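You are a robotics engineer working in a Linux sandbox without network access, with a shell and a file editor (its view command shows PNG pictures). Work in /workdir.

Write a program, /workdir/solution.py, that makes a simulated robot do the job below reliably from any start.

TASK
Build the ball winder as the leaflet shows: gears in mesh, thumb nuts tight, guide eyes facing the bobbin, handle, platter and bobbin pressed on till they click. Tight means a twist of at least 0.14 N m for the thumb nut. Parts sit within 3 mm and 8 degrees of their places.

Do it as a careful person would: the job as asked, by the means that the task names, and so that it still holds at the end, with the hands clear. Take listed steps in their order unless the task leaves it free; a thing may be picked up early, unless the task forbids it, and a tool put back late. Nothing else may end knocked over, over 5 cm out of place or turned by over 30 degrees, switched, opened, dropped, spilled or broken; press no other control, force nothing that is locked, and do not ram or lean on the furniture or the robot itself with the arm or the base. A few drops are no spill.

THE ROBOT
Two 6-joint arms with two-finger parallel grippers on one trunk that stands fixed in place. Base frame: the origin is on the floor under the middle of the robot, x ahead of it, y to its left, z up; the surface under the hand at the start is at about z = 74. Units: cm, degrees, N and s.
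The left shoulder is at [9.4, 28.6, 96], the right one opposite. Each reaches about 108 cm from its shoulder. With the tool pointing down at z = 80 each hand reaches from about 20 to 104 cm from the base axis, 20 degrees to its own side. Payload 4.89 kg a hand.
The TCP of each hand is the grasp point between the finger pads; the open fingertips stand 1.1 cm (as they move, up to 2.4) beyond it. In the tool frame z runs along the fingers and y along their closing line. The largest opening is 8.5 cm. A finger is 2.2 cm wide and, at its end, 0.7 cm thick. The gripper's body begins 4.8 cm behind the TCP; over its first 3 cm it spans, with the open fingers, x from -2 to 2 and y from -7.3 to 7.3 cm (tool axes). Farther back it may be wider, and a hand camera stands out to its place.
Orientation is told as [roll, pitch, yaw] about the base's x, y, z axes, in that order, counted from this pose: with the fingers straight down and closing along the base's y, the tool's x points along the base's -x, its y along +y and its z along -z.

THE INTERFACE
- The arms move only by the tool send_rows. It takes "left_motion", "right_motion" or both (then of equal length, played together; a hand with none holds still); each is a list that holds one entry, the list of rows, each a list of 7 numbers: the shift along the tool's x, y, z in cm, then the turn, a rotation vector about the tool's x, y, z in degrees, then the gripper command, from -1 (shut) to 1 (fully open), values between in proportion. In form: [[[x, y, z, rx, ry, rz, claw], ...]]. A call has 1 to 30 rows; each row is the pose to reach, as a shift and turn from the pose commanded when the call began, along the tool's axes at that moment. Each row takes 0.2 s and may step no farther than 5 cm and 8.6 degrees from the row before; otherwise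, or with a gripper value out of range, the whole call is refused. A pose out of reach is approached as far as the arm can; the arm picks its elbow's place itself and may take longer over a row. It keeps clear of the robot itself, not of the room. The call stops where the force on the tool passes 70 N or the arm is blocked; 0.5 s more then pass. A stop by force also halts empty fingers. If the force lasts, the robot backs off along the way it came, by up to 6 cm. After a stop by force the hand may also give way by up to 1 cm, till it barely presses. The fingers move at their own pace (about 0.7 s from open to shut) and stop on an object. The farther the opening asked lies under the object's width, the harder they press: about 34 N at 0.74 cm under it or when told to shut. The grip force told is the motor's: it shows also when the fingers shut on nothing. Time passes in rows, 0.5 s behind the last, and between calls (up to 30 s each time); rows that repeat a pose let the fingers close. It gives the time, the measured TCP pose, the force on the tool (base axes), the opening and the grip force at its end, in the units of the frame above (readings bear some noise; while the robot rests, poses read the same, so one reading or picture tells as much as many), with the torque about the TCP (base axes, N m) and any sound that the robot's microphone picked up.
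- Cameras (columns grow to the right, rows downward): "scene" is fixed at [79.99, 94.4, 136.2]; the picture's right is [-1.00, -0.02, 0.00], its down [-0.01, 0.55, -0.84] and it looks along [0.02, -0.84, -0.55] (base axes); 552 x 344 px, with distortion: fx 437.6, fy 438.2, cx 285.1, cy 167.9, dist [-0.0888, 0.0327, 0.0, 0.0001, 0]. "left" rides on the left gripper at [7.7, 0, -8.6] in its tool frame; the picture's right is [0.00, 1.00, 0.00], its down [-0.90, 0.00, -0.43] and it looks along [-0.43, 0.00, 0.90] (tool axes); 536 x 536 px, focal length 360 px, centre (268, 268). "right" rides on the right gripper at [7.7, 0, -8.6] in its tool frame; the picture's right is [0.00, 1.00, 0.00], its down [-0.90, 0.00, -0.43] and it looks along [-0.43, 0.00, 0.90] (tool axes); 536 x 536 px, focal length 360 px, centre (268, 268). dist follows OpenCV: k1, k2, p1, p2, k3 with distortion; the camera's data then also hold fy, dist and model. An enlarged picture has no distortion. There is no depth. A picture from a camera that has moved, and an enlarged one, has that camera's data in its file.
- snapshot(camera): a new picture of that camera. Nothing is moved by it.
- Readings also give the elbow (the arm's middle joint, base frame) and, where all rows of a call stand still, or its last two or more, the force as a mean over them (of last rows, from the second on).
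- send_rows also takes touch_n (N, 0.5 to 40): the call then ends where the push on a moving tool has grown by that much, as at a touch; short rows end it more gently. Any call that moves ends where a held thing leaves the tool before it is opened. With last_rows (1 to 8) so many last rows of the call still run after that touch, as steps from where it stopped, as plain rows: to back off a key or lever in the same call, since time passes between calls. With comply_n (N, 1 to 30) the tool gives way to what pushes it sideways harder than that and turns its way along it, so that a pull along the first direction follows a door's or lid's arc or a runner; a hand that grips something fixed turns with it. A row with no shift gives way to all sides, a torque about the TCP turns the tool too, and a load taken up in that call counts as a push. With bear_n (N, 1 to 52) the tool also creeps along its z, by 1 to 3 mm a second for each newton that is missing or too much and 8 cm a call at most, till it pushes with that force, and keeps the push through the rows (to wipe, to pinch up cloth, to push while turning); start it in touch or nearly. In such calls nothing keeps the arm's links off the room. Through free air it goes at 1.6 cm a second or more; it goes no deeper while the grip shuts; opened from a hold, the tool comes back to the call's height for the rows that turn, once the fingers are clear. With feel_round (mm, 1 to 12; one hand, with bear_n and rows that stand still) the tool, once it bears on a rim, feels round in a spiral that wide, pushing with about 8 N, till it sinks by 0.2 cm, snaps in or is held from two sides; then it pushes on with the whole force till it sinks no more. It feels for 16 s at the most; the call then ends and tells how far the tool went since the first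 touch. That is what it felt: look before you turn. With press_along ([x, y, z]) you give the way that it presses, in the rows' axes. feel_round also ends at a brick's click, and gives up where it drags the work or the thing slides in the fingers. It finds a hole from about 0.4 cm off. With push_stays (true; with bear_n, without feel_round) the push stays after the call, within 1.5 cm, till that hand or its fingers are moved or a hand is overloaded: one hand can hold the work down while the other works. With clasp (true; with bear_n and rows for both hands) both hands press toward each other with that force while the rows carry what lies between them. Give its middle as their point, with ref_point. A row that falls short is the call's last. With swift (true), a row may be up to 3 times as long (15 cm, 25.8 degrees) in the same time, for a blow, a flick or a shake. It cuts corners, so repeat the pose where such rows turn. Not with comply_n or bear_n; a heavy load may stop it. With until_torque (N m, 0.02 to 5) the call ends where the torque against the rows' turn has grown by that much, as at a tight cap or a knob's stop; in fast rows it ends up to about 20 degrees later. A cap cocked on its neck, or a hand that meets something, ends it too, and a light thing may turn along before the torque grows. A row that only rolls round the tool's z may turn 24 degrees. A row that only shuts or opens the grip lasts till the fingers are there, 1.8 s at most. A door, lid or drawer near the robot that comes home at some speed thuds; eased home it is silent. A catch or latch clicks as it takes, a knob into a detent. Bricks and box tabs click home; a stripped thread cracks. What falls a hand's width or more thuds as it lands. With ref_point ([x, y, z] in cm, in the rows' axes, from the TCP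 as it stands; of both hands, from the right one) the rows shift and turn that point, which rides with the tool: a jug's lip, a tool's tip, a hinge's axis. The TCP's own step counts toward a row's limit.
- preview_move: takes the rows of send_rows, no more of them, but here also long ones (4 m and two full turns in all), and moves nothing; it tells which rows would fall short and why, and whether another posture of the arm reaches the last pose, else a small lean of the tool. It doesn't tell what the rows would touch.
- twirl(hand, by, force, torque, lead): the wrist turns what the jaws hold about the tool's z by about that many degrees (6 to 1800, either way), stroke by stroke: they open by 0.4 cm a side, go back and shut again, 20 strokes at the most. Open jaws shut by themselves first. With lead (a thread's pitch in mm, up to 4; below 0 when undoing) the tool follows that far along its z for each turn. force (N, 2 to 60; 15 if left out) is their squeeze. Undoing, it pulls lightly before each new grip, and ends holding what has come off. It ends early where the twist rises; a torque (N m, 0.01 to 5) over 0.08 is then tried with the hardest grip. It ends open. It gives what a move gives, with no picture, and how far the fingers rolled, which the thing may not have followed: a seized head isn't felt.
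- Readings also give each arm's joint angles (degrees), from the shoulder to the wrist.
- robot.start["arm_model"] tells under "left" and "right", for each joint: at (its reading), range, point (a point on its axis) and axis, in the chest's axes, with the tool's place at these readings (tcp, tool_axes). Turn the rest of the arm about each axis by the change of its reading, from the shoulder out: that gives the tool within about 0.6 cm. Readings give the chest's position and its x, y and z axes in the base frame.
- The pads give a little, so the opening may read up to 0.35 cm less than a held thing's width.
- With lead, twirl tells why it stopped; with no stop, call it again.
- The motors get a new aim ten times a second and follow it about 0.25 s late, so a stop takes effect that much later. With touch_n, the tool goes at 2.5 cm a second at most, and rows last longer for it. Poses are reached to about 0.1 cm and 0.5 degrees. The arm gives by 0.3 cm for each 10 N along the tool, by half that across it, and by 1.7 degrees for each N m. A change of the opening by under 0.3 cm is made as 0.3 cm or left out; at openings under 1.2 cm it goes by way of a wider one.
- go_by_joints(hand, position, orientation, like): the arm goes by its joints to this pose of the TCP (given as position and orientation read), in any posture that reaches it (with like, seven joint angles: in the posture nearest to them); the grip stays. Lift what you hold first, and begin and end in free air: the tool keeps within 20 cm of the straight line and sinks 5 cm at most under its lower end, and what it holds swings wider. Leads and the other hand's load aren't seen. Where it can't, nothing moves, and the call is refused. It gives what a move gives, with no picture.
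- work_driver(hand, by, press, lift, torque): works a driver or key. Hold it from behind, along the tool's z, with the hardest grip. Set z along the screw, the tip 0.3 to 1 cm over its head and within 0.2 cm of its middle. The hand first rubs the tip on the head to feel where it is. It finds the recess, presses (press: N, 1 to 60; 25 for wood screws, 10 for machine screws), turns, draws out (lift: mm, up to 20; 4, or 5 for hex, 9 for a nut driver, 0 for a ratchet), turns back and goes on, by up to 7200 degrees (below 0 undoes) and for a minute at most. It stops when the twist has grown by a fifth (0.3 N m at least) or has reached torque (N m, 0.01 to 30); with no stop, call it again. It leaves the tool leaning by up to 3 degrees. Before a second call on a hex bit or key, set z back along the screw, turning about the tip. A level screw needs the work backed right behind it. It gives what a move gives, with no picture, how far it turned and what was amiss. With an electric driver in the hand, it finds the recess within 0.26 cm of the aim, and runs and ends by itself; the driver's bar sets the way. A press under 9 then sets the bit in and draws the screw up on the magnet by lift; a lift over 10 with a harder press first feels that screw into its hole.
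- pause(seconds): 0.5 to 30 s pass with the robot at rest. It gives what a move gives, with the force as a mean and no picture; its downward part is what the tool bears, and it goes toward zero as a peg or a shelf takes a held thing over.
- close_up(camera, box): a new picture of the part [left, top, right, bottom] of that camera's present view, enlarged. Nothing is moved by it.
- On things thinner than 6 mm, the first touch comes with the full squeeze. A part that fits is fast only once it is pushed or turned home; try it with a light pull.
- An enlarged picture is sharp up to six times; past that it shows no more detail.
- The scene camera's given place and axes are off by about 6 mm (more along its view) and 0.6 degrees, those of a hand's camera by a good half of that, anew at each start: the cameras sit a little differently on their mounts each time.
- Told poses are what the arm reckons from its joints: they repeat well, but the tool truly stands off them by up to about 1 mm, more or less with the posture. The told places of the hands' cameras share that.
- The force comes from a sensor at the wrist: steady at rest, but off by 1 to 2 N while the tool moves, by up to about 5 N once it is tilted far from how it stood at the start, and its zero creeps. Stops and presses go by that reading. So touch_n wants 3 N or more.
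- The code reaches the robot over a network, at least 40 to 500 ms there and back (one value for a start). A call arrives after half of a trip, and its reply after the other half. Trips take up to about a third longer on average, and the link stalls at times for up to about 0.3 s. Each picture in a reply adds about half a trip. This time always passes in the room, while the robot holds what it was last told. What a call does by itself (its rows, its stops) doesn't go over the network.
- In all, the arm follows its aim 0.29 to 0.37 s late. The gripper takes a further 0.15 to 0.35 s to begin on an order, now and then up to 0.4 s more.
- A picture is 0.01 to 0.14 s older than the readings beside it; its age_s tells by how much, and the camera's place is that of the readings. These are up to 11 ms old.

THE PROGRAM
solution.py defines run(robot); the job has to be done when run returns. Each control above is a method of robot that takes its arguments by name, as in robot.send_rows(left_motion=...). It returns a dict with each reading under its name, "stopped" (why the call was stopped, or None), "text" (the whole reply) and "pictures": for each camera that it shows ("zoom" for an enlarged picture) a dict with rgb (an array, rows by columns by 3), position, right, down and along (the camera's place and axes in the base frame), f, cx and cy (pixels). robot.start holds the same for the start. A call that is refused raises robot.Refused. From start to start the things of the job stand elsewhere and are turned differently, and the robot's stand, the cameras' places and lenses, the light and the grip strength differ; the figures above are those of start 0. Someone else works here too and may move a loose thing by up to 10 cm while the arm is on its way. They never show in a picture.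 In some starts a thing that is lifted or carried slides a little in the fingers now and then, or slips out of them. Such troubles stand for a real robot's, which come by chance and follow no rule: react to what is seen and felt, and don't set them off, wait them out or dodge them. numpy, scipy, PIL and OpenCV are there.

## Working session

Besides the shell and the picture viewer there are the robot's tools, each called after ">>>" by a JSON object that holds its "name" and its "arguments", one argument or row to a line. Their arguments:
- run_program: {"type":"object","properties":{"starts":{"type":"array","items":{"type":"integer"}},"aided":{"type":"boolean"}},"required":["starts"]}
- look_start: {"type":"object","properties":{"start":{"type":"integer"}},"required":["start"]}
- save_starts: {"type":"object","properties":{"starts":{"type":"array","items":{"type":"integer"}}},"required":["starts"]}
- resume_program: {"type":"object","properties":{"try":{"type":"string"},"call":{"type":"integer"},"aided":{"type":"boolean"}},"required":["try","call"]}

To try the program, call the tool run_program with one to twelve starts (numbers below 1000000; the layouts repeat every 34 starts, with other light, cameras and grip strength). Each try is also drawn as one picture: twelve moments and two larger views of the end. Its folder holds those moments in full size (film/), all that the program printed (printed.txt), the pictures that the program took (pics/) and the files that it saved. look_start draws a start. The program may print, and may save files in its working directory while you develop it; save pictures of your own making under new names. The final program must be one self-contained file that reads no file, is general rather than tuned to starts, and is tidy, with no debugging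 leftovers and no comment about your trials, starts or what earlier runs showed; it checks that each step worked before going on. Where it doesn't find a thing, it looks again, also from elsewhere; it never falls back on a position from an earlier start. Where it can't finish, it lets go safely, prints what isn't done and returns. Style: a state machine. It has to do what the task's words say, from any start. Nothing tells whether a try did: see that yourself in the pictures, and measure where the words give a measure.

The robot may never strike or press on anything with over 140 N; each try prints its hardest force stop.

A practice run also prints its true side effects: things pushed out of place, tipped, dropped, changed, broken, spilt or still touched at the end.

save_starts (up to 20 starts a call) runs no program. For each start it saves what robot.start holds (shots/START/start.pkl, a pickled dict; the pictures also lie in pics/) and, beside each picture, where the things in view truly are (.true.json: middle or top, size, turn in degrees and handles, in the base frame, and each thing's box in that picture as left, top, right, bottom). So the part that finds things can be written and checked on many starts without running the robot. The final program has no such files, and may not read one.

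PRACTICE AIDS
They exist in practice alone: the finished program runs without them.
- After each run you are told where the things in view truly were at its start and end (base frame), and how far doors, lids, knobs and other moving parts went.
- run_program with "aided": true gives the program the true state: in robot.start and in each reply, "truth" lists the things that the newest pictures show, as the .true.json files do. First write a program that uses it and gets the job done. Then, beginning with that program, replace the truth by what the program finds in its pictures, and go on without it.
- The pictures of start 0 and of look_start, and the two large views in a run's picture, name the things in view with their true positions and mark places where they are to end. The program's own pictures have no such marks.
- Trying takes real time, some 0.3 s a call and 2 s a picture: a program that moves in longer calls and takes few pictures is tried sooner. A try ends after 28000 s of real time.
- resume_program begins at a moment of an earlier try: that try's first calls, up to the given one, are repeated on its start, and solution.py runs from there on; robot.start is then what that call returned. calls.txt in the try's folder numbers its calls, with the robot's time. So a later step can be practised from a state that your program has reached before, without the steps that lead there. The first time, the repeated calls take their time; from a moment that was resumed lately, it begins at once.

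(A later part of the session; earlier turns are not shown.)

```bash
cd /workdir && cat src/c_arm.py src/d_plan.py
```

```text
# --------------------------------------------------------------------------------------------
# The arm
# --------------------------------------------------------------------------------------------

FINGERS_DOWN = np.diag([-1.0, 1.0, -1.0])
WIDE_OPEN, EMPTY, SHUT = 8.5, 0.6, 0.0
OPEN_BY, RELEASE_BY = 2.0, 1.0
PAD_HALF_WIDTH, PAD_LENGTH = 1.1, 3.75


class Trouble(Exception):
    """A step did not go as it should."""


class Dropped(Trouble):
    """The part is no longer between the fingers."""

    def __init__(self, thing):
        super().__init__("it slipped out of the fingers")
        self.thing = thing


def fingertip(opening):
    """How far the fingertips stand beyond the TCP."""
    return np.sqrt(5.75 ** 2 - (opening / 2 - 0.55) ** 2) - 3.3


def finger_boxes(opening):
    """The fingers, their links and the palm in the tool frame, as (x, y, z) ranges."""
    tip, inner = fingertip(opening), opening / 2
    half = [((-1.1, 1.1), (inner, inner + 0.75), (tip - PAD_LENGTH, tip)),
            ((-0.8, 0.8), (inner, inner + 1.5), (tip - PAD_LENGTH, tip - 0.5)),
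            ((-1.4, 1.4), (inner, inner + 2.2), (tip - 5.5, tip - 3.6)),
            ((-2.0, 2.0), (inner - 0.1, inner + 3.4), (-7.8, tip - 4.6)),
            ((-2.0, 2.0), (0.0, 6.3 + opening / 8.5), (-7.8, -4.8))]
    return half + [(x, (-y[1], -y[0]), z) for x, y, z in half]


def hand_points(opening):
    """A cloud of points that fills the gripper and its camera, in the tool frame."""
    bulk = [((-3.8, 3.8), (-4.5, 4.5), (-14.0, -7.8)), ((3.8, 10.2), (-2.3, 2.3), (-12.0, -7.6))]
    return np.vstack([box(*(np.linspace(low, high, 2 + int((high - low) / spacing))
                            for low, high in ranges))
                      for group, spacing in ((finger_boxes(opening), 0.9), (bulk, 1.6))
                      for ranges in group])


@dataclass(eq=False)
class Aim:
    """A pose of the tool with a level closing line: a yaw, then a tilt about that line."""
    p: np.ndarray
    yaw: float
    tilt: float = 0.0

    @property
    def pose(self):
        return Pose(self.p, turn(z=self.yaw) @ FINGERS_DOWN @ turn(y=self.tilt))

    @classmethod
    def bringing(cls, tool_point, place, yaw, tilt):
        """The aim that brings a point of the tool frame to a place."""
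        return cls(place - cls(np.zeros(3), yaw, tilt).pose(tool_point), yaw, tilt)

    def shifted(self, by):
        return Aim(self.p + by, self.yaw, self.tilt)

    def at_height(self, z):
        return self.shifted(UP * (z - self.p[2]))

    def way_to(self, goal, stride, swing=7.5):
        """Evenly spaced aims from here to a goal."""
        shift, yaw, tilt = goal.p - self.p, goal.yaw - self.yaw, goal.tilt - self.tilt
        count = int(max(1, np.ceil(norm(shift) / stride), np.ceil(np.hypot(yaw, tilt) / swing)))
        return [Aim(self.p + k * shift, self.yaw + k * yaw, self.tilt + k * tilt)
                for k in np.arange(1, count + 1) / count]


class Arm:
    """One arm with its gripper and its camera."""

    def __init__(self, robot, side):
        self.robot, self.side, self.reply = robot, side, robot.start
        model = robot.start["arm_model"][side]
        chest = Pose(robot.start["chest position"], np.array(robot.start["chest axes"], float).T)
        joints, across = chest(model["point"]), chest.R @ model["axis"][1]
        in_plane = joints - np.outer(joints @ across, across)
        self.root = joints[0]
        self.offset = (joints[6] - joints[0]) @ across
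        self.upper_arm = norm(in_plane[3] - in_plane[1])
        self.forearm = norm(in_plane[4] - in_plane[3])
        beyond = (chest(model["tcp"]) - joints[5]) @ chest.R
        self.wrist, self.hand = abs(beyond @ model["axis"][5]), abs(beyond @ model["axis"][6])
        self.home = Aim(self.root + (36.0, 6.0 * np.sign(self.root[1]), 12.0), 0.0)
        self.opening = WIDE_OPEN
        self.held = None    # the part between the fingers, in the tool frame
        self.clicked = False
        self.mounts = []
        self.correction, self.tint = Pose(), NEUTRAL
        self.take(robot.start)
        self.first_view = self.view_of(robot.start["pictures"][side])

    def reading(self, name):
        return self.reply[f"{self.side}_{name}"]

    @property
    def width(self):
        return self.reading("gripper_width")

    @property
    def measured(self):
        angles = Rotation.from_euler("xyz", self.reading("orientation"), degrees=True)
        return Pose(self.reading("position"), angles.as_matrix() @ FINGERS_DOWN)

    @property
    def carried(self):
        return self.held.at(self.measured @ self.held.pose)

    def unwound(self, aim):
        """The same aim with its yaw counted within the wrist's range."""
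        ahead = self.plane(aim.pose)
        return Aim(aim.p, ahead + wrap(aim.yaw - ahead), aim.tilt)

    def plane(self, pose):
        """The bearing of the upright plane in which the arm bends."""
        spoke = pose.p - self.hand * pose.axis - self.root
        return bearing(spoke) - np.degrees(np.arcsin(self.offset / max(norm(spoke[:2]), 15.0)))

    def posture(self, aim):
        """The reach to spare at an aim (below zero: out of reach), and the arm's joints there."""
        pose = aim.pose
        plane = self.plane(pose)
        ahead, across, _ = turn(z=plane).T
        link = np.cross(pose.axis, across)
        square_on = norm(link)
        link = link / max(square_on, 1e-6)
        outer = pose.p - self.hand * pose.axis
        middle = outer - self.wrist * link
        inner = middle - self.offset * across
        span = norm(inner - self.root)
        cosine = (self.upper_arm ** 2 + span ** 2 - self.forearm ** 2) / (2 * self.upper_arm * span)
        rise = np.arcsin((inner - self.root)[2] / span) + np.arccos(np.clip(cosine, -1, 1))
        elbow = self.root + self.upper_arm * (np.cos(rise) * ahead + np.sin(rise) * UP)
        roll = np.degrees(np.arccos(np.clip(-link @ pose.R[:, 0], -1, 1)))
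        cramped = roll > 172 or abs(aim.yaw - plane) > 178 or span < 25 or square_on < 0.45
        joints = [outer, middle, inner, (3 * inner + elbow) / 4, (inner + elbow) / 2]
        return -1.0 if cramped else self.upper_arm + self.forearm - span, np.array(joints)

    def take(self, reply, reached=None):
        """Notes a reply, and the pose from which the next rows will count."""
        self.reply = reply
        self.clicked |= any(sound in str(reply.get("heard")) for sound in ("snap", "click"))
        pose = self.measured
        if reached is not None and not reply["stopped"] and norm(pose.p - reached.p) < 0.4:
            error = Rotation.from_matrix(reached.pose.R.T @ pose.R).as_rotvec(degrees=True)
            self.commanded = Pose(0.7 * reached.p + 0.3 * pose.p,
                                  reached.pose.R @ turn(*(0.3 * error)))
            self.aim = reached
        else:
            yaw = bearing(pose.R[:, 1]) - 90
            tilt = np.degrees(np.arctan2(pose.R[2, 0], -pose.R[2, 2]))
            self.commanded, self.aim = pose, self.unwound(Aim(pose.p, yaw, tilt))

    def play(self, steps, reached, **options):
        """Sends rows of shifts and turns. Returns why they stopped short, or None.

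        Fingers that lose their part are opened at once, for they may have shut on an axle.
        """
        held, width = self.held, self.width
        rows = [[float(value) for value in (*step, self.opening / 4.25 - 1)] for step in steps]
        self.take(self.robot.send_rows(**{f"{self.side}_motion": [rows]}, **options), reached)
        if held and (self.width < 0.7 * min(width, held.kind.width)
                     or "left the tool" in str(self.reply["stopped"])):
            raise Dropped(self.release(held.kind.width + RELEASE_BY))
        return self.reply["stopped"]

    def send(self, aims, **options):
        """Runs through a list of aims. Returns why it stopped short, or None."""
        for first in range(0, len(aims), 30):
            batch = aims[first:first + 30]
            steps = [self.commanded.inverse() @ aim.pose for aim in batch]
            steps = [(*step.p, *Rotation.from_matrix(step.R).as_rotvec(degrees=True))
                     for step in steps]
            if self.play(steps, None if "bear_n" in options else batch[-1], **options):
                break
        return self.reply["stopped"]

    def move(self, goal, stride=3.5):
        """Goes straight to a goal through free air."""
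        for _ in range(2):
            if stopped := self.send(self.aim.way_to(goal, stride) + [goal]):
                raise Trouble(stopped)
            if self.aim is goal:
                return
        if norm(self.measured.p - goal.p) > 0.8:
            raise Trouble("the arm fell short of its goal")

    def feel_to(self, goal, force, stride=0.25):
        """Goes slowly toward a goal. Returns whether it touched something on the way."""
        return self.send(self.aim.way_to(goal, stride) + [goal], touch_n=force) is not None

    def pressing(self, force):
        """The options of a call that pushes straight down with a force."""
        return {"bear_n": force, "press_along": [float(v) for v in -UP @ self.commanded.R]}

    def press(self, force, seconds, **options):
        self.play(np.zeros((round(seconds * 5), 6)), None, **self.pressing(force), **options)

    def rise(self, height):
        """Goes straight up from wherever a push has left the tool."""
        self.play([(*(height * UP @ self.commanded.R), 0, 0, 0)] * 2, None)

    def grip(self, opening):
        self.opening = min(opening, WIDE_OPEN)
        self.play(np.zeros((2, 6)), self.aim)

    def release(self, opening):
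        """Lets go. Returns the part at the place where it was last held."""
        thing, self.held = self.carried, None
        self.grip(opening)
        return thing

    def twirl(self, **options):
        self.take(self.robot.twirl(hand=self.side, **options))
        self.opening = self.width
        return self.reply

    def look(self):
        return self.view_of(self.robot.snapshot(camera=self.side)["pictures"][self.side])

    def look_closely(self, thing):
        """An enlarged picture of a thing and its surroundings."""
        view = copy.copy(self.first_view)
        view.camera = self.measured @ self.mount @ self.correction
        pixels = view.project(thing.pose(np.vstack(thing.kind.solid)))
        side = int(np.clip(np.ptp(pixels, axis=0).max() + 3 * view.scale(thing.middle),
                           130, min(view.shape)))
        corner = (pixels.min(0) + pixels.max(0) - side) / 2
        left, top = map(int, np.clip(corner, 0, np.array(view.shape[::-1]) - side))
        reply = self.robot.close_up(camera=self.side, box=[left, top, left + side, top + side])
        return self.view_of(reply["pictures"]["zoom"])

    def view_of(self, picture):
        """A picture of the hand's camera, with the fingers marked as blocking it."""
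        view = View(picture, self.tint, self.correction)
        self.mounts.append(self.measured.inverse() @ view.told)
        view.tool = view.told @ self.mount.inverse()
        fingers = [box(*ranges) for ranges in finger_boxes(self.width)]
        view.blocked = grown(view.silhouette(fingers, view.tool), 2)
        return view

    @property
    def mount(self):
        """The camera's told pose in the tool frame, averaged over the readings so far."""
        rotation = Rotation.from_matrix([mount.R for mount in self.mounts]).mean()
        return Pose(np.mean([mount.p for mount in self.mounts], axis=0), rotation.as_matrix())


# --------------------------------------------------------------------------------------------
# Planning
# --------------------------------------------------------------------------------------------

JOINT_BULK = np.vstack([circle(6.0, 0.0, 12), circle(4.2, -4.2, 8), [(0.0, 0.0, -6.0)]])
LYING_HEIGHT = 4.2      # no part that has fallen over is higher
UPSIDE_DOWN = 120       # the lean beyond which a part has to be turned over


class Bench:
    """What is known of the things on the table."""

    def __init__(self, base):
        self.mat = self.block = None
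        self.loose = []
        self.lost = None    # a part that may have moved, at the place where it last was
        self.built = {}     # each fitted part by its step, as a pose in the frame of the base
        self.found_on(base)

    def found_on(self, base):
        """Sets the frame of the work place: x along the base, y away from the robot."""
        self.base = base
        self.site = base.pose if base.pose.R[:, 1] @ base.pose.p > 0 else base.pose.spun(180)

    @property
    def level(self):
        return self.site.p[2]

    @property
    def facing(self):
        """The bearing across the base, toward the leaflet."""
        return self.site.heading + 90

    @property
    def fitted(self):
        return [Thing(step.kind, self.base.pose @ pose, True) for step, pose in self.built.items()]

    @property
    def things(self):
        boards = [board for board in (self.base, self.mat, self.block) if board]
        return boards + self.fitted + self.loose

    def lying(self, kind):
        return [thing for thing in self.loose if thing.kind is kind]

    def is_taken(self, thing):
        """Whether another part is known to be in a thing's place."""
        return any(norm(thing.middle - other.middle) < (thing.kind.width + other.kind.width) / 3.8
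                   for other in self.loose + self.fitted)

    def missing(self, kind):
        """How many parts of a kind are neither fitted nor known to lie about."""
        return (sum(step.kind is kind for step in STEPS)
                - sum(thing.kind is kind for thing in self.things))

    def seat(self, step):
        """Where a step's part belongs; a gear is spun so that it meshes with its neighbour."""
        poses = {done.kind: pose for done, pose in self.built.items()}
        seat = poses[CRANK] @ step.seat if step.kind is HANDLE else step.seat
        if step.kind in MESHES_WITH:
            mate = MESHES_WITH[step.kind]
            seat = seat.spun(wrap(180 - mate.teeth * poses[mate].heading) / step.kind.teeth)
        return self.base.pose @ seat

    def relief(self, margin, without=None):
        things = [thing for thing in self.things if thing is not without]
        return Relief(things + [Thing(LEAFLET, self.site)], self.level - 0.6, margin)

    def skyline(self):
        """The relief that the hand keeps above on its way."""
        things = self.things + [Thing(LEAFLET, self.site)] + ([self.lost] if self.lost else [])
        return Relief(things, self.level + LYING_HEIGHT, 1.5)


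class Relief:
    """The height of whatever stands on the table, cell by cell, widened by a margin."""
    CORNER, CELL, SIZE = np.array([0.0, -95.0]), 0.2, np.array([800, 950])

    def __init__(self, things, floor, margin):
        heights = np.zeros(self.SIZE[::-1], np.float32)
        solids = [thing.pose(piece) for thing in things for piece in thing.kind.solid]
        for solid in sorted(solids, key=lambda points: points[:, 2].max()):
            paint(heights, self.cells(solid), solid[:, 2].max())
        self.heights = np.maximum(grown(heights, margin / self.CELL), floor)

    def cells(self, points):
        return (points[:, :2] - self.CORNER) / self.CELL

    def gap(self, points):
        """How far some points could sink before one of them touches."""
        columns, rows = np.clip(np.round(self.cells(points)), 0, self.SIZE - 1).astype(int).T
        return (points[:, 2] - self.heights[rows, columns]).min()


def slant(held):
    """The tool's tilt at which the part in its fingers is upright."""
    return np.degrees(np.arctan2(held.pose.axis[0], -held.pose.axis[2]))


def between_pads(thing, tool):
    """A part in the frame of the tool, as the shut pads centre it and square it up."""
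    pose = tool.inverse() @ thing.pose
    rotation = Rotation.align_vectors([pose.axis * (1, 0, 1)], [pose.axis])[0].as_matrix() @ pose.R
    if thing.kind.tenon:
        rotation = rotation @ turn(z=wrap(bearing(rotation[1]), 90))
    return Thing(thing.kind, Pose(pose.p * (1, 0, 1), rotation))


def placing(held, target, yaw):
    """The aim, near a yaw, that brings the part in the fingers to an upright pose."""
    tilt = slant(held)
    if held.kind.period:
        heading = (Aim(target.p, yaw, tilt).pose @ held.pose).heading
        yaw += wrap(target.heading - heading, held.kind.period)
    return Aim.bringing(held.pose.p, target.p, yaw, tilt)


def picking(thing, yaw, tilt):
    """The aim at which the pads lie as low on a part's neck as they may."""
    low, high = thing.kind.neck
    angle = np.radians(slant(thing.at(Aim(thing.pose.p, yaw, tilt).pose.inverse() @ thing.pose)))
    along, across = np.cos(angle), np.sin(angle)
    aside = np.clip(-2 * across, -0.5, 0.5) if high - low < 1.2 and along > 0.4 else 0.0
    hold = low + 0.5 * along + (PAD_HALF_WIDTH - abs(aside)) * abs(across)
    hold = hold if along > 0.4 else (low + high) / 2
    pad = (aside, 0.0, fingertip(thing.kind.width) - 0.5)
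    return Aim.bringing(pad, thing.pose(UP * hold), yaw, tilt)


class Planner:
    """Chooses poses that the arm reaches and at which it touches nothing, and ways between."""

    def __init__(self, arm, bench):
        self.arm, self.bench = arm, bench

    def gap(self, relief, aim, cloud):
        joints = self.arm.posture(aim)[1]
        return relief.gap(np.vstack([aim.pose(cloud), *(joints[:, None] + JOINT_BULK)]))

    def reaches(self, aim, spare=0.3):
        return self.arm.posture(aim)[0] > spare

    def drawn_in(self, aim, spare=0.15):
        """An aim brought toward the shoulder until the arm has some reach to spare."""
        inward = (self.arm.root - aim.p) * (1, 1, 0)
        nearer = (aim.shifted(by * inward / norm(inward)) for by in np.arange(0, 5 + spare, 0.5))
        return next((near for near in nearer if self.reaches(near, spare)), aim)

    def cloud(self, opening):
        """The points of the hand and of what it holds, in the tool frame."""
        held = self.arm.held
        if not held:
            return hand_points(opening)
        core = np.outer(np.linspace(0, held.kind.height, 8), UP)
        return np.vstack([hand_points(self.arm.width), *map(held.pose, held.kind.solid + [core])])

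    def route(self, goal, opening):
        """The corners of a way up, across everything and down to a goal."""
        start, relief = self.arm.aim, self.bench.skyline()
        cloud = np.vstack([self.cloud(self.arm.opening), self.cloud(opening)])
        if self.arm.held and not covers(self.bench.base, start.p, 6):
            start = self.drawn_in(start, 3.5)
        spoke = ((start.p + goal.p) / 2 - self.arm.root) * (1, 1, 0)
        pivots = [start.p, goal.p] + [goal.p * UP + self.arm.root * (1, 1, 0)
                                      + radius * spoke / norm(spoke) for radius in (68, 52)]
        detours = [[Aim(p, start.yaw, start.tilt), Aim(p, goal.yaw, goal.tilt)] for p in pivots]

        def along(corners):
            legs = (a.way_to(b, 1.5) for a, b in itertools.pairwise(corners))
            return [corners[0], *itertools.chain(*legs)]

        for detour in [[]] + detours:
            corners = [start, *detour, goal]
            safe = 0.8 + max(aim.p[2] - self.gap(relief, aim, cloud) for aim in along(corners))
            raised = (aim.at_height(max(aim.p[2], safe)) for aim in corners)
            corners = [self.arm.aim, *map(self.drawn_in, raised), goal]
            if all(self.reaches(aim, 0.0) for aim in along(corners)[2:]):
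                return corners[1:]
        raise Trouble("the arm has no free way there")

    def travel(self, goal, opening=WIDE_OPEN):
        """Moves the hand to a goal; empty fingers take a new opening once they are clear."""
        arm = self.arm
        for number, corner in enumerate(self.route(goal, opening)):
            if number and not arm.held:
                arm.opening = opening
            if len(arm.aim.way_to(corner, 0.02, 0.2)) > 1:
                arm.move(corner, 3.5 if number else 2.0)

    def viewpoint(self, place, distance, yaw, tilt):
        """The aim nearest to a yaw and a tilt from which the camera sees a place, or None."""
        sight = self.arm.mount.p + distance * (turn(y=-17.5) @ UP)
        cloud, relief = self.cloud(WIDE_OPEN), self.bench.skyline()
        changes = itertools.product(range(-180, 180, 15), range(-50, 31, 10), (0, 4, 8, 14))
        for swing, nod, rise in sorted(changes, key=lambda c: np.abs(c) @ (0.5, 1.0, 3.0)):
            aim = Aim.bringing(sight, place, yaw + swing, np.clip(tilt + nod, -40, 50))
            aim = self.arm.unwound(aim.shifted(rise * UP))
            if self.reaches(aim, 1.0) and self.gap(relief, aim, cloud) > 0.8:
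                return aim
        return None

    def strain(self, aim, cloud, tight, wide):
        """What speaks against an aim: little reach to spare, or little room round the hand."""
        spare = self.arm.posture(aim)[0]
        if spare < 0.3 or self.gap(tight, aim, cloud) < 0.0:
            return np.inf
        return 12 * max(0.0, 2.0 - spare) + 8 * (self.gap(wide, aim, cloud) < 0.0)

    def picks(self, thing):
        """The ways to take a part, as (cost, aim), the best first."""
        kind, pose = thing.kind, thing.pose
        if 6 < pose.lean < 174:
            yaws = bearing(pose.axis) + np.array([0, 180])
        elif kind.tenon:
            yaws = pose.heading + np.arange(0, 360, 90)
        else:
            yaws = self.bench.facing + np.arange(0, 360, 10)
        whole = self.bench.relief(0.2)
        tight, wide = (self.bench.relief(margin, without=thing) for margin in (0.2, 1.0))
        shut, spread = hand_points(kind.width), hand_points(kind.width + OPEN_BY)
        options = []
        for yaw, tilt in itertools.product(yaws, range(-55, 66, 5)):
            aim = self.arm.unwound(picking(thing, yaw, tilt))
            if self.reaches(aim):
                lift = max(0, 0.1 - min(self.gap(tight, aim, shut), self.gap(whole, aim, spread)))
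                aim = aim.shifted(lift * UP)
                cost = self.strain(aim, spread, tight, wide) + abs(tilt) + 40 * lift
                if lift < (0.25 if pose.lean < 45 else 0.55) and cost < np.inf:
                    options.append((cost + 0.03 * abs(aim.yaw - self.arm.plane(aim.pose)), aim))
        return sorted(options, key=lambda option: option[0])

    def pinch(self, thing):
        """Any aim and opening at which the fingers get round a part that lies awkwardly."""
        kind, relief, tip = thing.kind, self.bench.relief(0.2), fingertip(thing.kind.width)
        hands = {opening: hand_points(opening) + UP * (tip - fingertip(opening))
                 for opening in np.linspace(kind.width + 1.0, WIDE_OPEN, 7)}
        least, choice = np.inf, None
        for along, aside, yaw, tilt in box((0, -0.2, 0.2, -0.35, 0.35), (0, -0.7, 0.7),
                                           range(0, 360, 15), range(-55, 56, 11)):
            hold = thing.pose(UP * (0.5 + along) * kind.height)
            aim = self.arm.unwound(Aim.bringing((aside, 0, tip - 0.5), hold, yaw, tilt))
            skew = np.arcsin(0.999 * abs(aim.pose.R[:, 1] @ thing.pose.axis))
            steep = tilt
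            if thing.pose.lean > UPSIDE_DOWN:
                steep = 2 * slant(thing.at(aim.pose.inverse() @ thing.pose))
            cost = abs(steep) + 100 * abs(along) + 30 * abs(aside) + 40 * np.sin(2 * skew)
            for opening, hand in hands.items() if cost < least and self.reaches(aim) else ():
                lift = max(0.0, 0.1 - self.gap(relief, aim, hand))
                if lift < 0.55 and cost + 40 * lift < least:
                    least, choice = cost + 40 * lift, (aim.shifted(lift * UP), opening)
        if choice is None:
            raise Trouble("it lies where the fingers cannot take it")
        return choice

    def spots(self, kind, near, without):
        """A few free places on the mat, well within reach and near a point."""
        bench, room = self.bench, kind.size / 2 + 2.5
        relief = bench.relief(1.0, without=without)
        patch = np.vstack([circle(radius, 0.2) for radius in np.linspace(0, room, 5)])
        places = bench.site(box(range(-36, 37, 2), range(-16, 13, 2), [0]))
        free = [place for place in places
                if covers(bench.mat, place, -room) and relief.gap(place + patch) > 0
                and self.reaches(self.arm.unwound(Aim(place, bench.facing)), 6.0)]
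        return sorted(free, key=lambda place: norm(place - near))[:24:8]

    def seatings(self, held, seat):
        """The aims that would put the held part on its seat, as (cost, aim)."""
        steep = abs(slant(held))
        if steep < (8 if held.kind is NUT else 62):
            for yaw in self.bench.facing + np.arange(0, 360, 15):
                yield steep, placing(held, seat, yaw)

    def settings(self, held, spots, pinched=False):
        """The aims that would set the held part down for a better grip, as (cost, aim)."""
        kind, corners = held.kind, np.vstack(held.kind.solid)
        leans = {share * kind.settles: 200 + 30 * abs(share) for share in (0, -0.5, 0.5, -1, 1)}
        leans |= {-90: 500, 90: 500}
        tilts = {wrap(slant(held) + lean): cost for lean, cost in leans.items()}
        if pinched and (self.arm.aim.pose @ held.pose).lean > UPSIDE_DOWN:
            tilts = {tilt: 4 * abs(wrap(slant(held) - tilt)) for tilt in range(-65, 66, 5)}
        elif pinched:
            tilts = {self.arm.aim.tilt: 0}
        for tilt, spot, yaw in itertools.product(tilts, spots, range(0, 360, 30)):
            if abs(tilt) < 66:
                rest = Aim(np.zeros(3), yaw, tilt).pose @ held.pose
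                place = spot - rest(kind.middle) * (1, 1, 0) - UP * rest(corners)[:, 2].min()
                away = rest.axis[:2] @ (spot - self.arm.root)[:2] / norm(spot - self.arm.root)
                yield tilts[tilt] + 20 * away + abs(tilt) / 2, Aim(place, yaw, tilt)

    def best(self, options, kind, near_yaw, reliefs=None):
        """The best of some ways to put a part down, as (cost, aim); the aim may be None."""
        tight, wide = reliefs or (self.bench.relief(0.2), self.bench.relief(1.0))
        cloud = hand_points(kind.width + RELEASE_BY) - (0, 0, 0.15)
        best = np.inf, None
        for cost, aim in options:
            aim = self.arm.unwound(aim)
            cost += 0.04 * abs(aim.yaw - near_yaw)
            if cost < best[0]:
                best = min(best, (cost + self.strain(aim, cloud, tight, wide), aim),
                           key=lambda option: option[0])
        return best

    def pick_for(self, thing, seat):
        """The grip that takes a part to its seat or at least to a better place; else None."""
        reliefs = [self.bench.relief(margin, without=thing) for margin in (0.2, 1.0)]
        spots = self.spots(thing.kind, thing.middle, thing)
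        least, choice = np.inf, None
        for cost, aim in self.picks(thing)[:120]:
            if cost < least:
                held = thing.at(aim.pose.inverse() @ thing.pose)
                options = itertools.chain(self.seatings(held, seat),
                                          self.settings(held, spots) if least > 200 else [])
                cost += self.best(options, thing.kind, aim.yaw, reliefs)[0]
                if cost < least:
                    least, choice = cost, aim
        return choice
```

```bash
cd /workdir && cat src/e_scout.py
```

```text
# --------------------------------------------------------------------------------------------
# Looking about
# --------------------------------------------------------------------------------------------

# Larger parts come first, so that a piece of one is not taken for a smaller part of its colour.
SEARCH_ORDER = [CRANK, BOBBIN, PINION, IDLER, COLLAR, PLATTER, TALL_GUIDE, SHORT_GUIDE, HANDLE, NUT]

# Each sweep along the mat: its stops along and across the base, the yaw and tilt, the distance.
SWEEPS = [((36, 12, -12, -36), -4, 0, 0, 42),
          ((-44, -22, 0, 22, 44), -10, 25, 10, 36),
          ((48, 28, 8, -8, -28, -48), 8, -10, -10, 36)]


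class Scout:
    """Looks at things with the hand's camera and keeps the record of the bench."""

    def __init__(self, planner):
        self.planner, self.arm, self.bench = planner, planner.arm, planner.bench

    def look(self):
        view = self.arm.look()
        return view.behind([self.arm.carried]) if self.arm.held else view

    def look_from(self, aim):
        if aim is None:
            raise Trouble("the camera cannot be brought there")
        self.planner.travel(aim)
        return self.look()

    def look_at(self, place, distance, swing=0.0, tilt=0.0):
        yaw = self.bench.facing + swing
        return self.look_from(self.planner.viewpoint(place, distance, yaw, tilt))

    def calibrate(self):
        """Measures the camera's seat on the hand, its colour cast and the base's pose."""
        arm, bench = self.arm, self.bench
        inward = -np.sign(bench.facing)
        stops = [(-7, 30, 0, 0), (7, 26, 0, -30), (9, 22, 90, 5), (-5, 26, 80, -20), (0, 23, 170, 10)]
        views = [self.look_at(bench.site((along, 0, BASE_TOP)), distance, inward * swing, tilt)
                 for along, distance, swing, tilt in stops]
        base = find_slab(views, BASE, bench.level)
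        if base is None:
            raise Trouble("the base is not where it was seen")
        correction, base, misfit = calibrate(views, base)
        if misfit > 0.4 or min(judged([view], base).edges for view in views) < 0.5:
            raise Trouble("the views of the base do not agree")
        arm.correction, arm.tint = correction, mat_tint(views, base)
        bench.found_on(with_sockets_aligned(views, base))

    def base_in(self, view):
        """The base as a view shows it, and how far that is from its known place."""
        known, views = self.bench.base, [view.behind(self.bench.fitted)]
        base = max((fit(views, known, 0.3 * ON_SUPPORT, reach=reach) for reach in (0.08, 0.3)),
                   key=lambda found: found.edges)
        corners = BASE.pieces[0]
        shift = norm(base.pose(corners) - known.pose(corners)).max()
        return base, shift if base.edges > 0.5 else np.inf

    def overlook(self):
        """Looks over the winder: where its base stands, and how its gears are turned."""
        bench = self.bench
        for attempt in range(3):
            view = self.look_at(bench.base.pose(4 * UP), 27, 0, -15)
            base, shift = self.base_in(view)
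            if shift < np.inf:
                bench.base = base if shift > 0.1 else bench.base
                break
            views = [self.look_at(bench.site((along, 0, 0)), 42, 20 * attempt) for along in (-8, 8)]
            base = find_slab(views, BASE, bench.level) or bench.base
            base.pose = max(base.pose, base.pose.spun(180),
                            key=lambda pose: pose.R[:, 0] @ bench.base.pose.R[:, 0])
            bench.base = fit(views, base, ON_SUPPORT, reach=1.2)
        else:
            raise Trouble("the base is not where it was")
        for step, gear in zip(bench.built, bench.fitted):
            if step.kind.teeth and bench.missing(HANDLE) + len(bench.lying(HANDLE)):
                found = with_details([view], fit([view], gear, SPINNING))
                bench.built[step] = bench.base.pose.inverse() @ found.pose

    def places_of(self, kind, view, z):
        """Places on or near the mat at which a view shows a patch of a kind's colour."""
        bench = self.bench
        evidence = unexplained(view, kind, bench.things)
        if kind.colour == "pale":
            evidence *= 1 - grown(1 - view.silhouette(MAT.pieces, bench.mat.pose), 6)
        return [place for place in patches(view, kind, evidence, z) if covers(bench.mat, place, 14)]

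    def survey(self, sweep, kinds):
        """Notes the mat, the block and the upright parts of some kinds. Returns its views."""
        bench = self.bench
        stops, across, swing, tilt, distance = SWEEPS[sweep % len(SWEEPS)]
        places = [bench.site((along, across, 0)) for along in stops]
        places = min(places, places[::-1], key=lambda way: norm(way[0] - self.arm.aim.p))
        views = [self.look_at(place, distance, swing, tilt) for place in places]
        mat = find_slab(views, MAT, bench.level, lambda middles: norm(middles - bench.site.p) < 18)
        if mat and not (bench.mat and bench.mat.fill > mat.fill):
            bench.mat = mat
        if bench.mat is None:
            raise Trouble("the mat is not in sight")
        bench.block = find_slab(views, BLOCK, bench.level, lambda middles:
                                covers(bench.mat, middles, 4) & ~covers(bench.base, middles, 2.2))
        bench.loose = []
        for kind in kinds:
            if bench.missing(kind):
                self.note_upright(kind, views)
        return views

    def note_upright(self, kind, views):
        bench = self.bench
        sunk = bool(kind.tenon)
        z = bench.level + kind.middle[2] + (BLOCK.height - TENON if sunk else 0.0)
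        sightings = []
        for view in views:
            for place in self.places_of(kind, view, z):
                guess = Thing(kind, Pose(place - kind.middle), sunk)
                thing = track(view, guess, 1.5, (0, 22, 45, 67) if sunk else (0,))
                if thing.edges > 0.45 and not covers(bench.base, thing.middle):
                    showing = [other for other in views if other.sees(thing.middle[None])[0]]
                    sightings.append(fit(showing or [view], thing, ON_SUPPORT))
        for thing in sorted(sightings, key=lambda seen: -seen.score):
            if thing.sure and bench.missing(kind) and not bench.is_taken(thing):
                bench.loose.append(with_details(views, thing))

    def suspects(self, kind, views, near):
        """The places at which a part that was lost near a point may lie, the likeliest first."""
        ranked, places = [], []
        for view in views:
            evidence = unexplained(view, kind, self.bench.things)
            for place in self.places_of(kind, view, self.bench.level + 1.5):
                window = Window(view, evidence, kind, place, 1.0)
                contrast = max(window.match(guess)[0] for guess in attitudes(kind, place))
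                merit = contrast + 0.2 * covers(self.bench.mat, place, -1)
                ranked.append((0.008 * norm((place - near)[:2]) - merit, place))
        for _, place in sorted(ranked, key=lambda pair: pair[0]):
            if all(norm(place - other) > 2.0 + kind.size / 4 for other in places):
                places.append(place)
        return places

    def study(self, kind, place):
        """Looks at a place from three sides for a part that may lie or lean in any way."""
        bench = self.bench
        aims = [self.planner.viewpoint(place, 24, bench.facing + swing, tilt)
                for swing, tilt in ((-25, -15), (30, 20), (85, -15))]
        if None in aims:
            return None
        views = [self.look_from(aim) for aim in aims]
        thing = fit_anyhow(views, kind, place, bench.things)
        if not thing.sure or bench.is_taken(thing):
            return None
        if min(thing.pose.lean, 180 - thing.pose.lean) < 6:
            upside_down = thing.pose.lean > 90 and kind is not COLLAR
            rotation = turn(z=thing.pose.heading) @ turn(x=180 * upside_down)
            thing.pose = Pose(thing.middle - rotation @ kind.middle, rotation)
        return thing

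    def held_part(self):
        """Measures how the part sits between the fingers."""
        arm, held = self.arm, self.arm.held
        view = arm.look_closely(arm.carried)
        expected, frame = view.tool @ held.pose, turn(z=arm.aim.yaw)
        freedom = IN_FINGERS * (1, 1, 1, 1, 1, 1 if held.kind.teeth else 0.01)
        found = fit([view], held.at(expected), freedom, frame)
        if found.edges < 0.95:
            slides = box((0, -0.5, 0.5), [0], -0.6 * np.arange(6),
                         [0], (0, -6, 6, -14, 14, -26, 26), [0])
            guesses = (nudged(expected, view.tool(1.5 * UP), frame, slide) for slide in slides)
            slid = max((fit([view], held.at(guess), freedom, frame) for guess in guesses),
                       key=lambda thing: thing.edges)
            found = slid if slid.edges > found.edges + 0.04 else found
        return between_pads(found, view.tool) if found.edges > 0.55 else None
```

```bash
cd /workdir && cat src/f_build.py
```

```text
# --------------------------------------------------------------------------------------------
# The job
# --------------------------------------------------------------------------------------------

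State = enum.Enum("State", "FIND_BASE CALIBRATE SEARCH APPROACH GRASP CARRY INSERT SETTLE SCREW "
                           "PRESS RELEASE INSPECT SET_DOWN RECOVER LET_GO WITHDRAW DONE")

SETBACKS_PER_STEP = 12
TOUCH, NUDGE = 4.0, 8.0
CLICK_FORCES = (26.0, 36.0, 46.0)
NUT_TORQUE = 0.2
NUT_PITCH = 1.25        # mm


class Builder:
    """The state machine. Each state is a method that returns the next state."""

    def __init__(self, robot):
        self.robot = robot
        self.arms = [Arm(robot, side) for side in ("left", "right")]
        self.arm = self.bench = self.planner = self.scout = None
        self.todo = list(STEPS)
        self.setbacks = 0
        self.part = None        # the loose part that the hand is going for
        self.goal = None        # the aim at which it is taken or put down
        self.pinching = False   # the grip only serves to bring the part to a better place
        self.silent = set()     # the steps whose part was pushed hard without a click

    def run(self):
        state = State.FIND_BASE
        while state is not State.DONE:
            try:
                state = getattr(self, state.name.lower())()
            except (Trouble, self.robot.Refused) as trouble:
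                state = self.after_setback(state, trouble)
        for step in self.todo:
            print(f"Not done: the {step.kind.name} on {step.where}.")
        for step in self.silent:
            print(f"No click was heard from the {step.kind.name}.")
        if not self.todo and not self.silent:
            print("The ball winder is built.")

    def after_setback(self, state, trouble):
        print(f"{state.name} ({self.kind.name if self.todo else 'at the end'}): {trouble}")
        self.setbacks += 1
        if isinstance(trouble, Dropped):
            self.bench.lost = trouble.thing
        elif state in (State.APPROACH, State.GRASP) and self.part in self.bench.loose:
            self.bench.loose.remove(self.part)
            self.bench.lost = self.part
        if state in (State.LET_GO, State.WITHDRAW):
            return State(state.value + 1)
        if self.setbacks > SETBACKS_PER_STEP:
            return State.LET_GO if self.arm else State.DONE
        return State.FIND_BASE if state in (State.FIND_BASE, State.CALIBRATE) else State.RECOVER

    @property
    def kind(self):
        return self.todo[0].kind

    @property
    def seat(self):
        return self.bench.seat(self.todo[0])

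    @property
    def above_goal(self):
        return self.arm.measured.p[2] - self.goal.p[2]

    @property
    def caught(self):
        return self.above_goal > self.kind.proud and not self.arm.clicked

    def find_base(self):
        """Finds the base roughly, chooses the arm that reaches best and parks the other."""
        if self.setbacks:
            views = [View(self.robot.snapshot(camera="scene")["pictures"]["scene"])]
            for arm, swing in itertools.product(self.arms, (-35, 35)):
                arm.move(Aim(arm.home.p + (2.0 * self.setbacks, 0, 0), swing, -20))
                views.append(arm.look())
        else:
            views = [View(self.robot.start["pictures"]["scene"])]
            views += [arm.first_view for arm in self.arms]
        base = find_slab(views, BASE, MAT_LEVEL)
        if base is None:
            raise Trouble("the base is not in sight")
        ends = base.pose(box((-40, 40), [0], [0]))
        self.arm, idle = sorted(self.arms, key=lambda arm: norm(ends - arm.root).max())
        idle.move(idle.home)
        self.bench = Bench(base)
        self.planner = Planner(self.arm, self.bench)
        self.scout = Scout(self.planner)
        return State.CALIBRATE

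    def calibrate(self):
        self.scout.calibrate()
        return State.SEARCH

    def search(self):
        """Surveys the mat. A part that was lost is studied closely wherever its colour shows."""
        bench, kind, sweep = self.bench, self.kind, max(0, self.setbacks - 1)
        upright = [other for other in SEARCH_ORDER if other is not kind or self.setbacks % 2 == 0]
        views = self.scout.survey(sweep, upright)
        if not bench.missing(kind):
            return State.APPROACH
        near = bench.lost.pose.p if bench.lost else bench.site.p
        suspects = self.scout.suspects(kind, views, near)[:bench.missing(kind) + 2 + sweep]
        if bench.lost and norm((near - self.seat.p)[:2]) < 2.0:
            suspects.insert(0, self.seat(kind.middle))
        while suspects and bench.missing(kind):
            if thing := self.scout.study(kind, suspects.pop(0)):
                bench.loose.append(thing)
        if bench.missing(kind):
            raise Trouble("it is not in sight")
        return State.APPROACH

    def follow_part(self, leeway):
        """Looks at the part again and shifts the goal with it."""
        before, found = self.part, track(self.arm.look(), self.part, 2.0)
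        round_on_top = not before.kind.tenon and not 6 < before.pose.lean < 174
        swing = 0.0 if round_on_top else (found.pose @ before.pose.inverse()).heading
        if not found.sure or norm(found.middle - before.middle) > leeway or abs(swing) > 8:
            raise Trouble("it is no longer where it was")
        self.goal = Aim.bringing(self.goal.pose.inverse()(before.middle), found.middle,
                                 self.goal.yaw + swing, self.goal.tilt)
        self.part.pose = found.pose

    def approach(self):
        """Brings the open fingers round a part of the kind that comes next."""
        arm, kind = self.arm, self.kind
        if self.bench.missing(kind):
            return State.SEARCH
        self.part = min(self.bench.lying(kind), key=lambda thing: norm(thing.middle - self.seat.p))
        self.goal, opening = self.planner.pick_for(self.part, self.seat), kind.width + OPEN_BY
        self.pinching = self.goal is None
        if self.pinching:
            self.goal, opening = self.planner.pinch(self.part)
        top = self.part.pose(np.vstack(kind.solid))[:, 2].max()
        self.planner.travel(self.planner.drawn_in(self.goal.at_height(top + 6.0)), opening)
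        self.follow_part(1.0)
        arm.opening = opening
        arm.move(self.planner.drawn_in(self.goal.at_height(top + 4.0)))
        if arm.feel_to(self.goal, 1.5 * TOUCH, 0.5) and self.above_goal > 0.3:
            raise Trouble("the fingers met something on their way down")
        return State.GRASP

    def grasp(self):
        """Shuts the fingers on the part. One that is already on its axle or pin is not lifted."""
        arm, kind, opening = self.arm, self.kind, self.arm.opening
        self.follow_part(0.6)
        if norm(self.goal.p - arm.measured.p) > 0.1:
            arm.move(self.goal.at_height(max(self.goal.p[2], arm.aim.p[2])))
        arm.grip(SHUT)
        if arm.width < EMPTY or abs(arm.width - kind.width) > 0.4 and not self.pinching:
            arm.grip(opening)
            raise Trouble("the fingers did not shut on it")
        self.bench.loose.remove(self.part)
        self.bench.lost = None
        if self.pinching:
            arm.held = Thing(kind, arm.measured.inverse() @ self.part.pose)
            return State.SET_DOWN
        arm.held = between_pads(self.part, arm.measured)
        if sits_at(self.part, self.seat, kind.entry):
            self.goal = placing(arm.held, self.seat, arm.aim.yaw)
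            return State.SETTLE
        arm.clicked = False
        return State.CARRY

    def carry(self):
        """Brings the part over its seat, and checks the base and the grip there."""
        arm, kind, planner = self.arm, self.kind, self.planner
        self.goal = planner.best(planner.seatings(arm.held, self.seat), kind, arm.aim.yaw)[1]
        if self.goal is None:
            return State.SET_DOWN
        planner.travel(self.goal.shifted(UP * (kind.entry + 1.5)))
        if self.scout.base_in(self.scout.look())[1] > 0.5:
            raise Trouble("the base is not where it was")
        held = self.scout.held_part()
        if held is None:
            return State.SET_DOWN
        arm.held, self.goal = held, placing(held, self.seat, self.goal.yaw)
        if abs(self.goal.tilt - arm.aim.tilt) > 5 or not planner.reaches(self.goal):
            raise Trouble("it has turned in the fingers")
        return State.INSERT

    def turns(self, *swings):
        """The aims that spin the held part about its own axis through some angles."""
        start, foot = self.arm.aim, self.arm.held.pose.p
        yaws = [np.linspace(a, b, 2 + int(abs(b - a) / 6))[1:]
                for a, b in itertools.pairwise((0, *swings))]
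        aims = [Aim.bringing(foot, start.pose(foot), start.yaw + yaw, start.tilt)
                for yaw in np.concatenate(yaws)]
        return [start, *itertools.takewhile(self.planner.reaches, aims)]

    def insert(self):
        """Lowers the part until it touches."""
        self.arm.move(self.goal.shifted(UP * (self.kind.entry + 0.5)))
        if not self.arm.feel_to(self.goal.shifted(-0.7 * UP), TOUCH):
            raise Trouble("it did not meet its seat")
        return State.SETTLE

    def settle(self):
        """Where the part catches, nudges it, then feels for the hole or rocks it into mesh."""
        arm, kind, held = self.arm, self.kind, self.arm.held
        if self.caught:
            arm.press(NUDGE, min(1.0 + self.above_goal, 5.0))
        if self.caught:
            arm.held = self.scout.held_part() or held
            self.goal = placing(arm.held, self.seat, self.goal.yaw)
        if self.caught and self.above_goal > kind.entry - 0.4:
            if norm(arm.held.pose.p - held.pose.p) > 0.35:
                raise Trouble("it has slid in the fingers")
            arm.press(NUDGE, 1.0, feel_round=4)
            if norm((arm.measured.p - self.goal.p)[:2]) > 0.5:
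                raise Trouble("it does not find its seat")
        rock = 200 / kind.teeth if kind.teeth else 3.0
        for _ in range(3):
            if self.caught and self.above_goal < kind.entry - 0.4:
                arm.send(self.turns(0, 0, rock, rock, -rock, -rock, 0, 0), **arm.pressing(NUDGE))
        if not self.caught:
            return State.SCREW if kind is NUT else State.PRESS
        if self.above_goal < kind.entry - 1.0:
            self.leave_on_seat(3.0)     # pulling it off again could lift the base
        raise Trouble("it does not go down to its seat")

    def leave_on_seat(self, rise):
        if self.arm.held:
            self.bench.lost = self.arm.release(self.kind.width + RELEASE_BY)
        self.arm.rise(rise)

    def screw(self):
        """Starts the nut on its thread, then runs it down until the twist is reached."""
        arm = self.arm
        arm.send(self.turns(-90), **arm.pressing(TOUCH))
        self.leave_on_seat(0.3)
        for height in (0.65, 0.35, 0.2, 0.2, 0.2):
            arm.move(picking(Thing(NUT, self.seat.shifted(height * UP)), arm.aim.yaw, 0.0))
            stopped = arm.twirl(by=1800, force=20, torque=NUT_TORQUE, lead=NUT_PITCH)["stopped"]
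            if stopped and "torque" in stopped:
                return State.RELEASE
        raise Trouble("it does not come tight")

    def press(self):
        """Pushes the part home; one that has to click is pushed until it is heard."""
        arm, step = self.arm, self.todo[0]
        if not step.kind.clicks:
            arm.press(10.0 if step.kind.tenon else TOUCH, 1.0)
            return State.RELEASE
        for force in CLICK_FORCES:
            arm.press(force, 2.4)
            if arm.clicked:
                self.silent.discard(step)
                return State.RELEASE
        if step in self.silent:
            return State.RELEASE
        self.silent.add(step)
        self.leave_on_seat(3.0)
        raise Trouble("it does not click")

    def release(self):
        self.bench.built[self.todo[0]] = self.bench.base.pose.inverse() @ self.seat
        self.leave_on_seat(3.0)
        return State.INSPECT

    def inspect(self):
        """Checks in a picture that the part sits on its seat."""
        bench, step = self.bench, self.todo[0]
        self.scout.overlook()
        seat = bench.base.pose @ bench.built.pop(step)
        expected = Thing(step.kind, seat, True)
        view = self.arm.look_closely(expected)
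        found = with_details([view], fit([view], expected, ON_AXLE))
        if found.edges < 0.5 or not sits_at(found, seat):
            found = self.scout.study(step.kind, expected.middle)
            if not (found and sits_at(found, seat, 0.3 * step.kind.clicks)):
                bench.loose += [found] if found else []
                raise Trouble("it is not on its seat")
        bench.built[step] = bench.base.pose.inverse() @ seat
        self.todo.pop(0)
        self.setbacks, bench.lost = 0, None
        return State.APPROACH if self.todo else State.WITHDRAW

    def put_aside(self):
        """Sets the held part down on a free place of the mat, as upright as the grip allows."""
        arm, planner, held = self.arm, self.planner, self.arm.held
        spots = planner.spots(held.kind, arm.aim.p, None)
        goal = planner.best(planner.settings(held, spots, self.pinching), held.kind, arm.aim.yaw)[1]
        if goal is None:
            raise Trouble("there is no place to set it down")
        planner.travel(goal.shifted(3.5 * UP))
        arm.feel_to(goal.shifted(-1.0 * UP), TOUCH)
        self.bench.lost = arm.release(arm.width + OPEN_BY)

    def set_down(self):
        self.put_aside()
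        if thing := self.scout.study(self.kind, self.bench.lost.middle):
            self.bench.loose.append(thing)
        raise Trouble("it was set down for a better grip")

    def recover(self):
        """Gets clear, looks over the winder, and takes up the step again."""
        arm = self.arm
        if self.todo[0] in self.bench.built:
            return State.INSPECT
        if arm.held and self.pinching:
            return State.SET_DOWN
        self.scout.overlook()
        return State.CARRY if arm.held else State.APPROACH

    def let_go(self):
        if self.arm.held:
            self.put_aside()
        return State.WITHDRAW

    def withdraw(self):
        self.planner.travel(self.arm.home)
        return State.DONE


def sits_at(thing, seat, proud=0.0):
    """Whether a part is on its seat, or no more than some way above it."""
    off, kind = seat.inverse() @ thing.pose, thing.kind
    shift = off(kind.middle) - kind.middle
    askew = abs(wrap(off.heading, 180)) if kind.tenon else 0.0
    leeway = 1.5 if kind is HANDLE else 0.3     # the handle's seat turns with the crank
    return norm(shift - UP * np.clip(shift[2], 0, proud)) < leeway and max(off.lean, askew) < 8


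def run(robot):
    Builder(robot).run()
```

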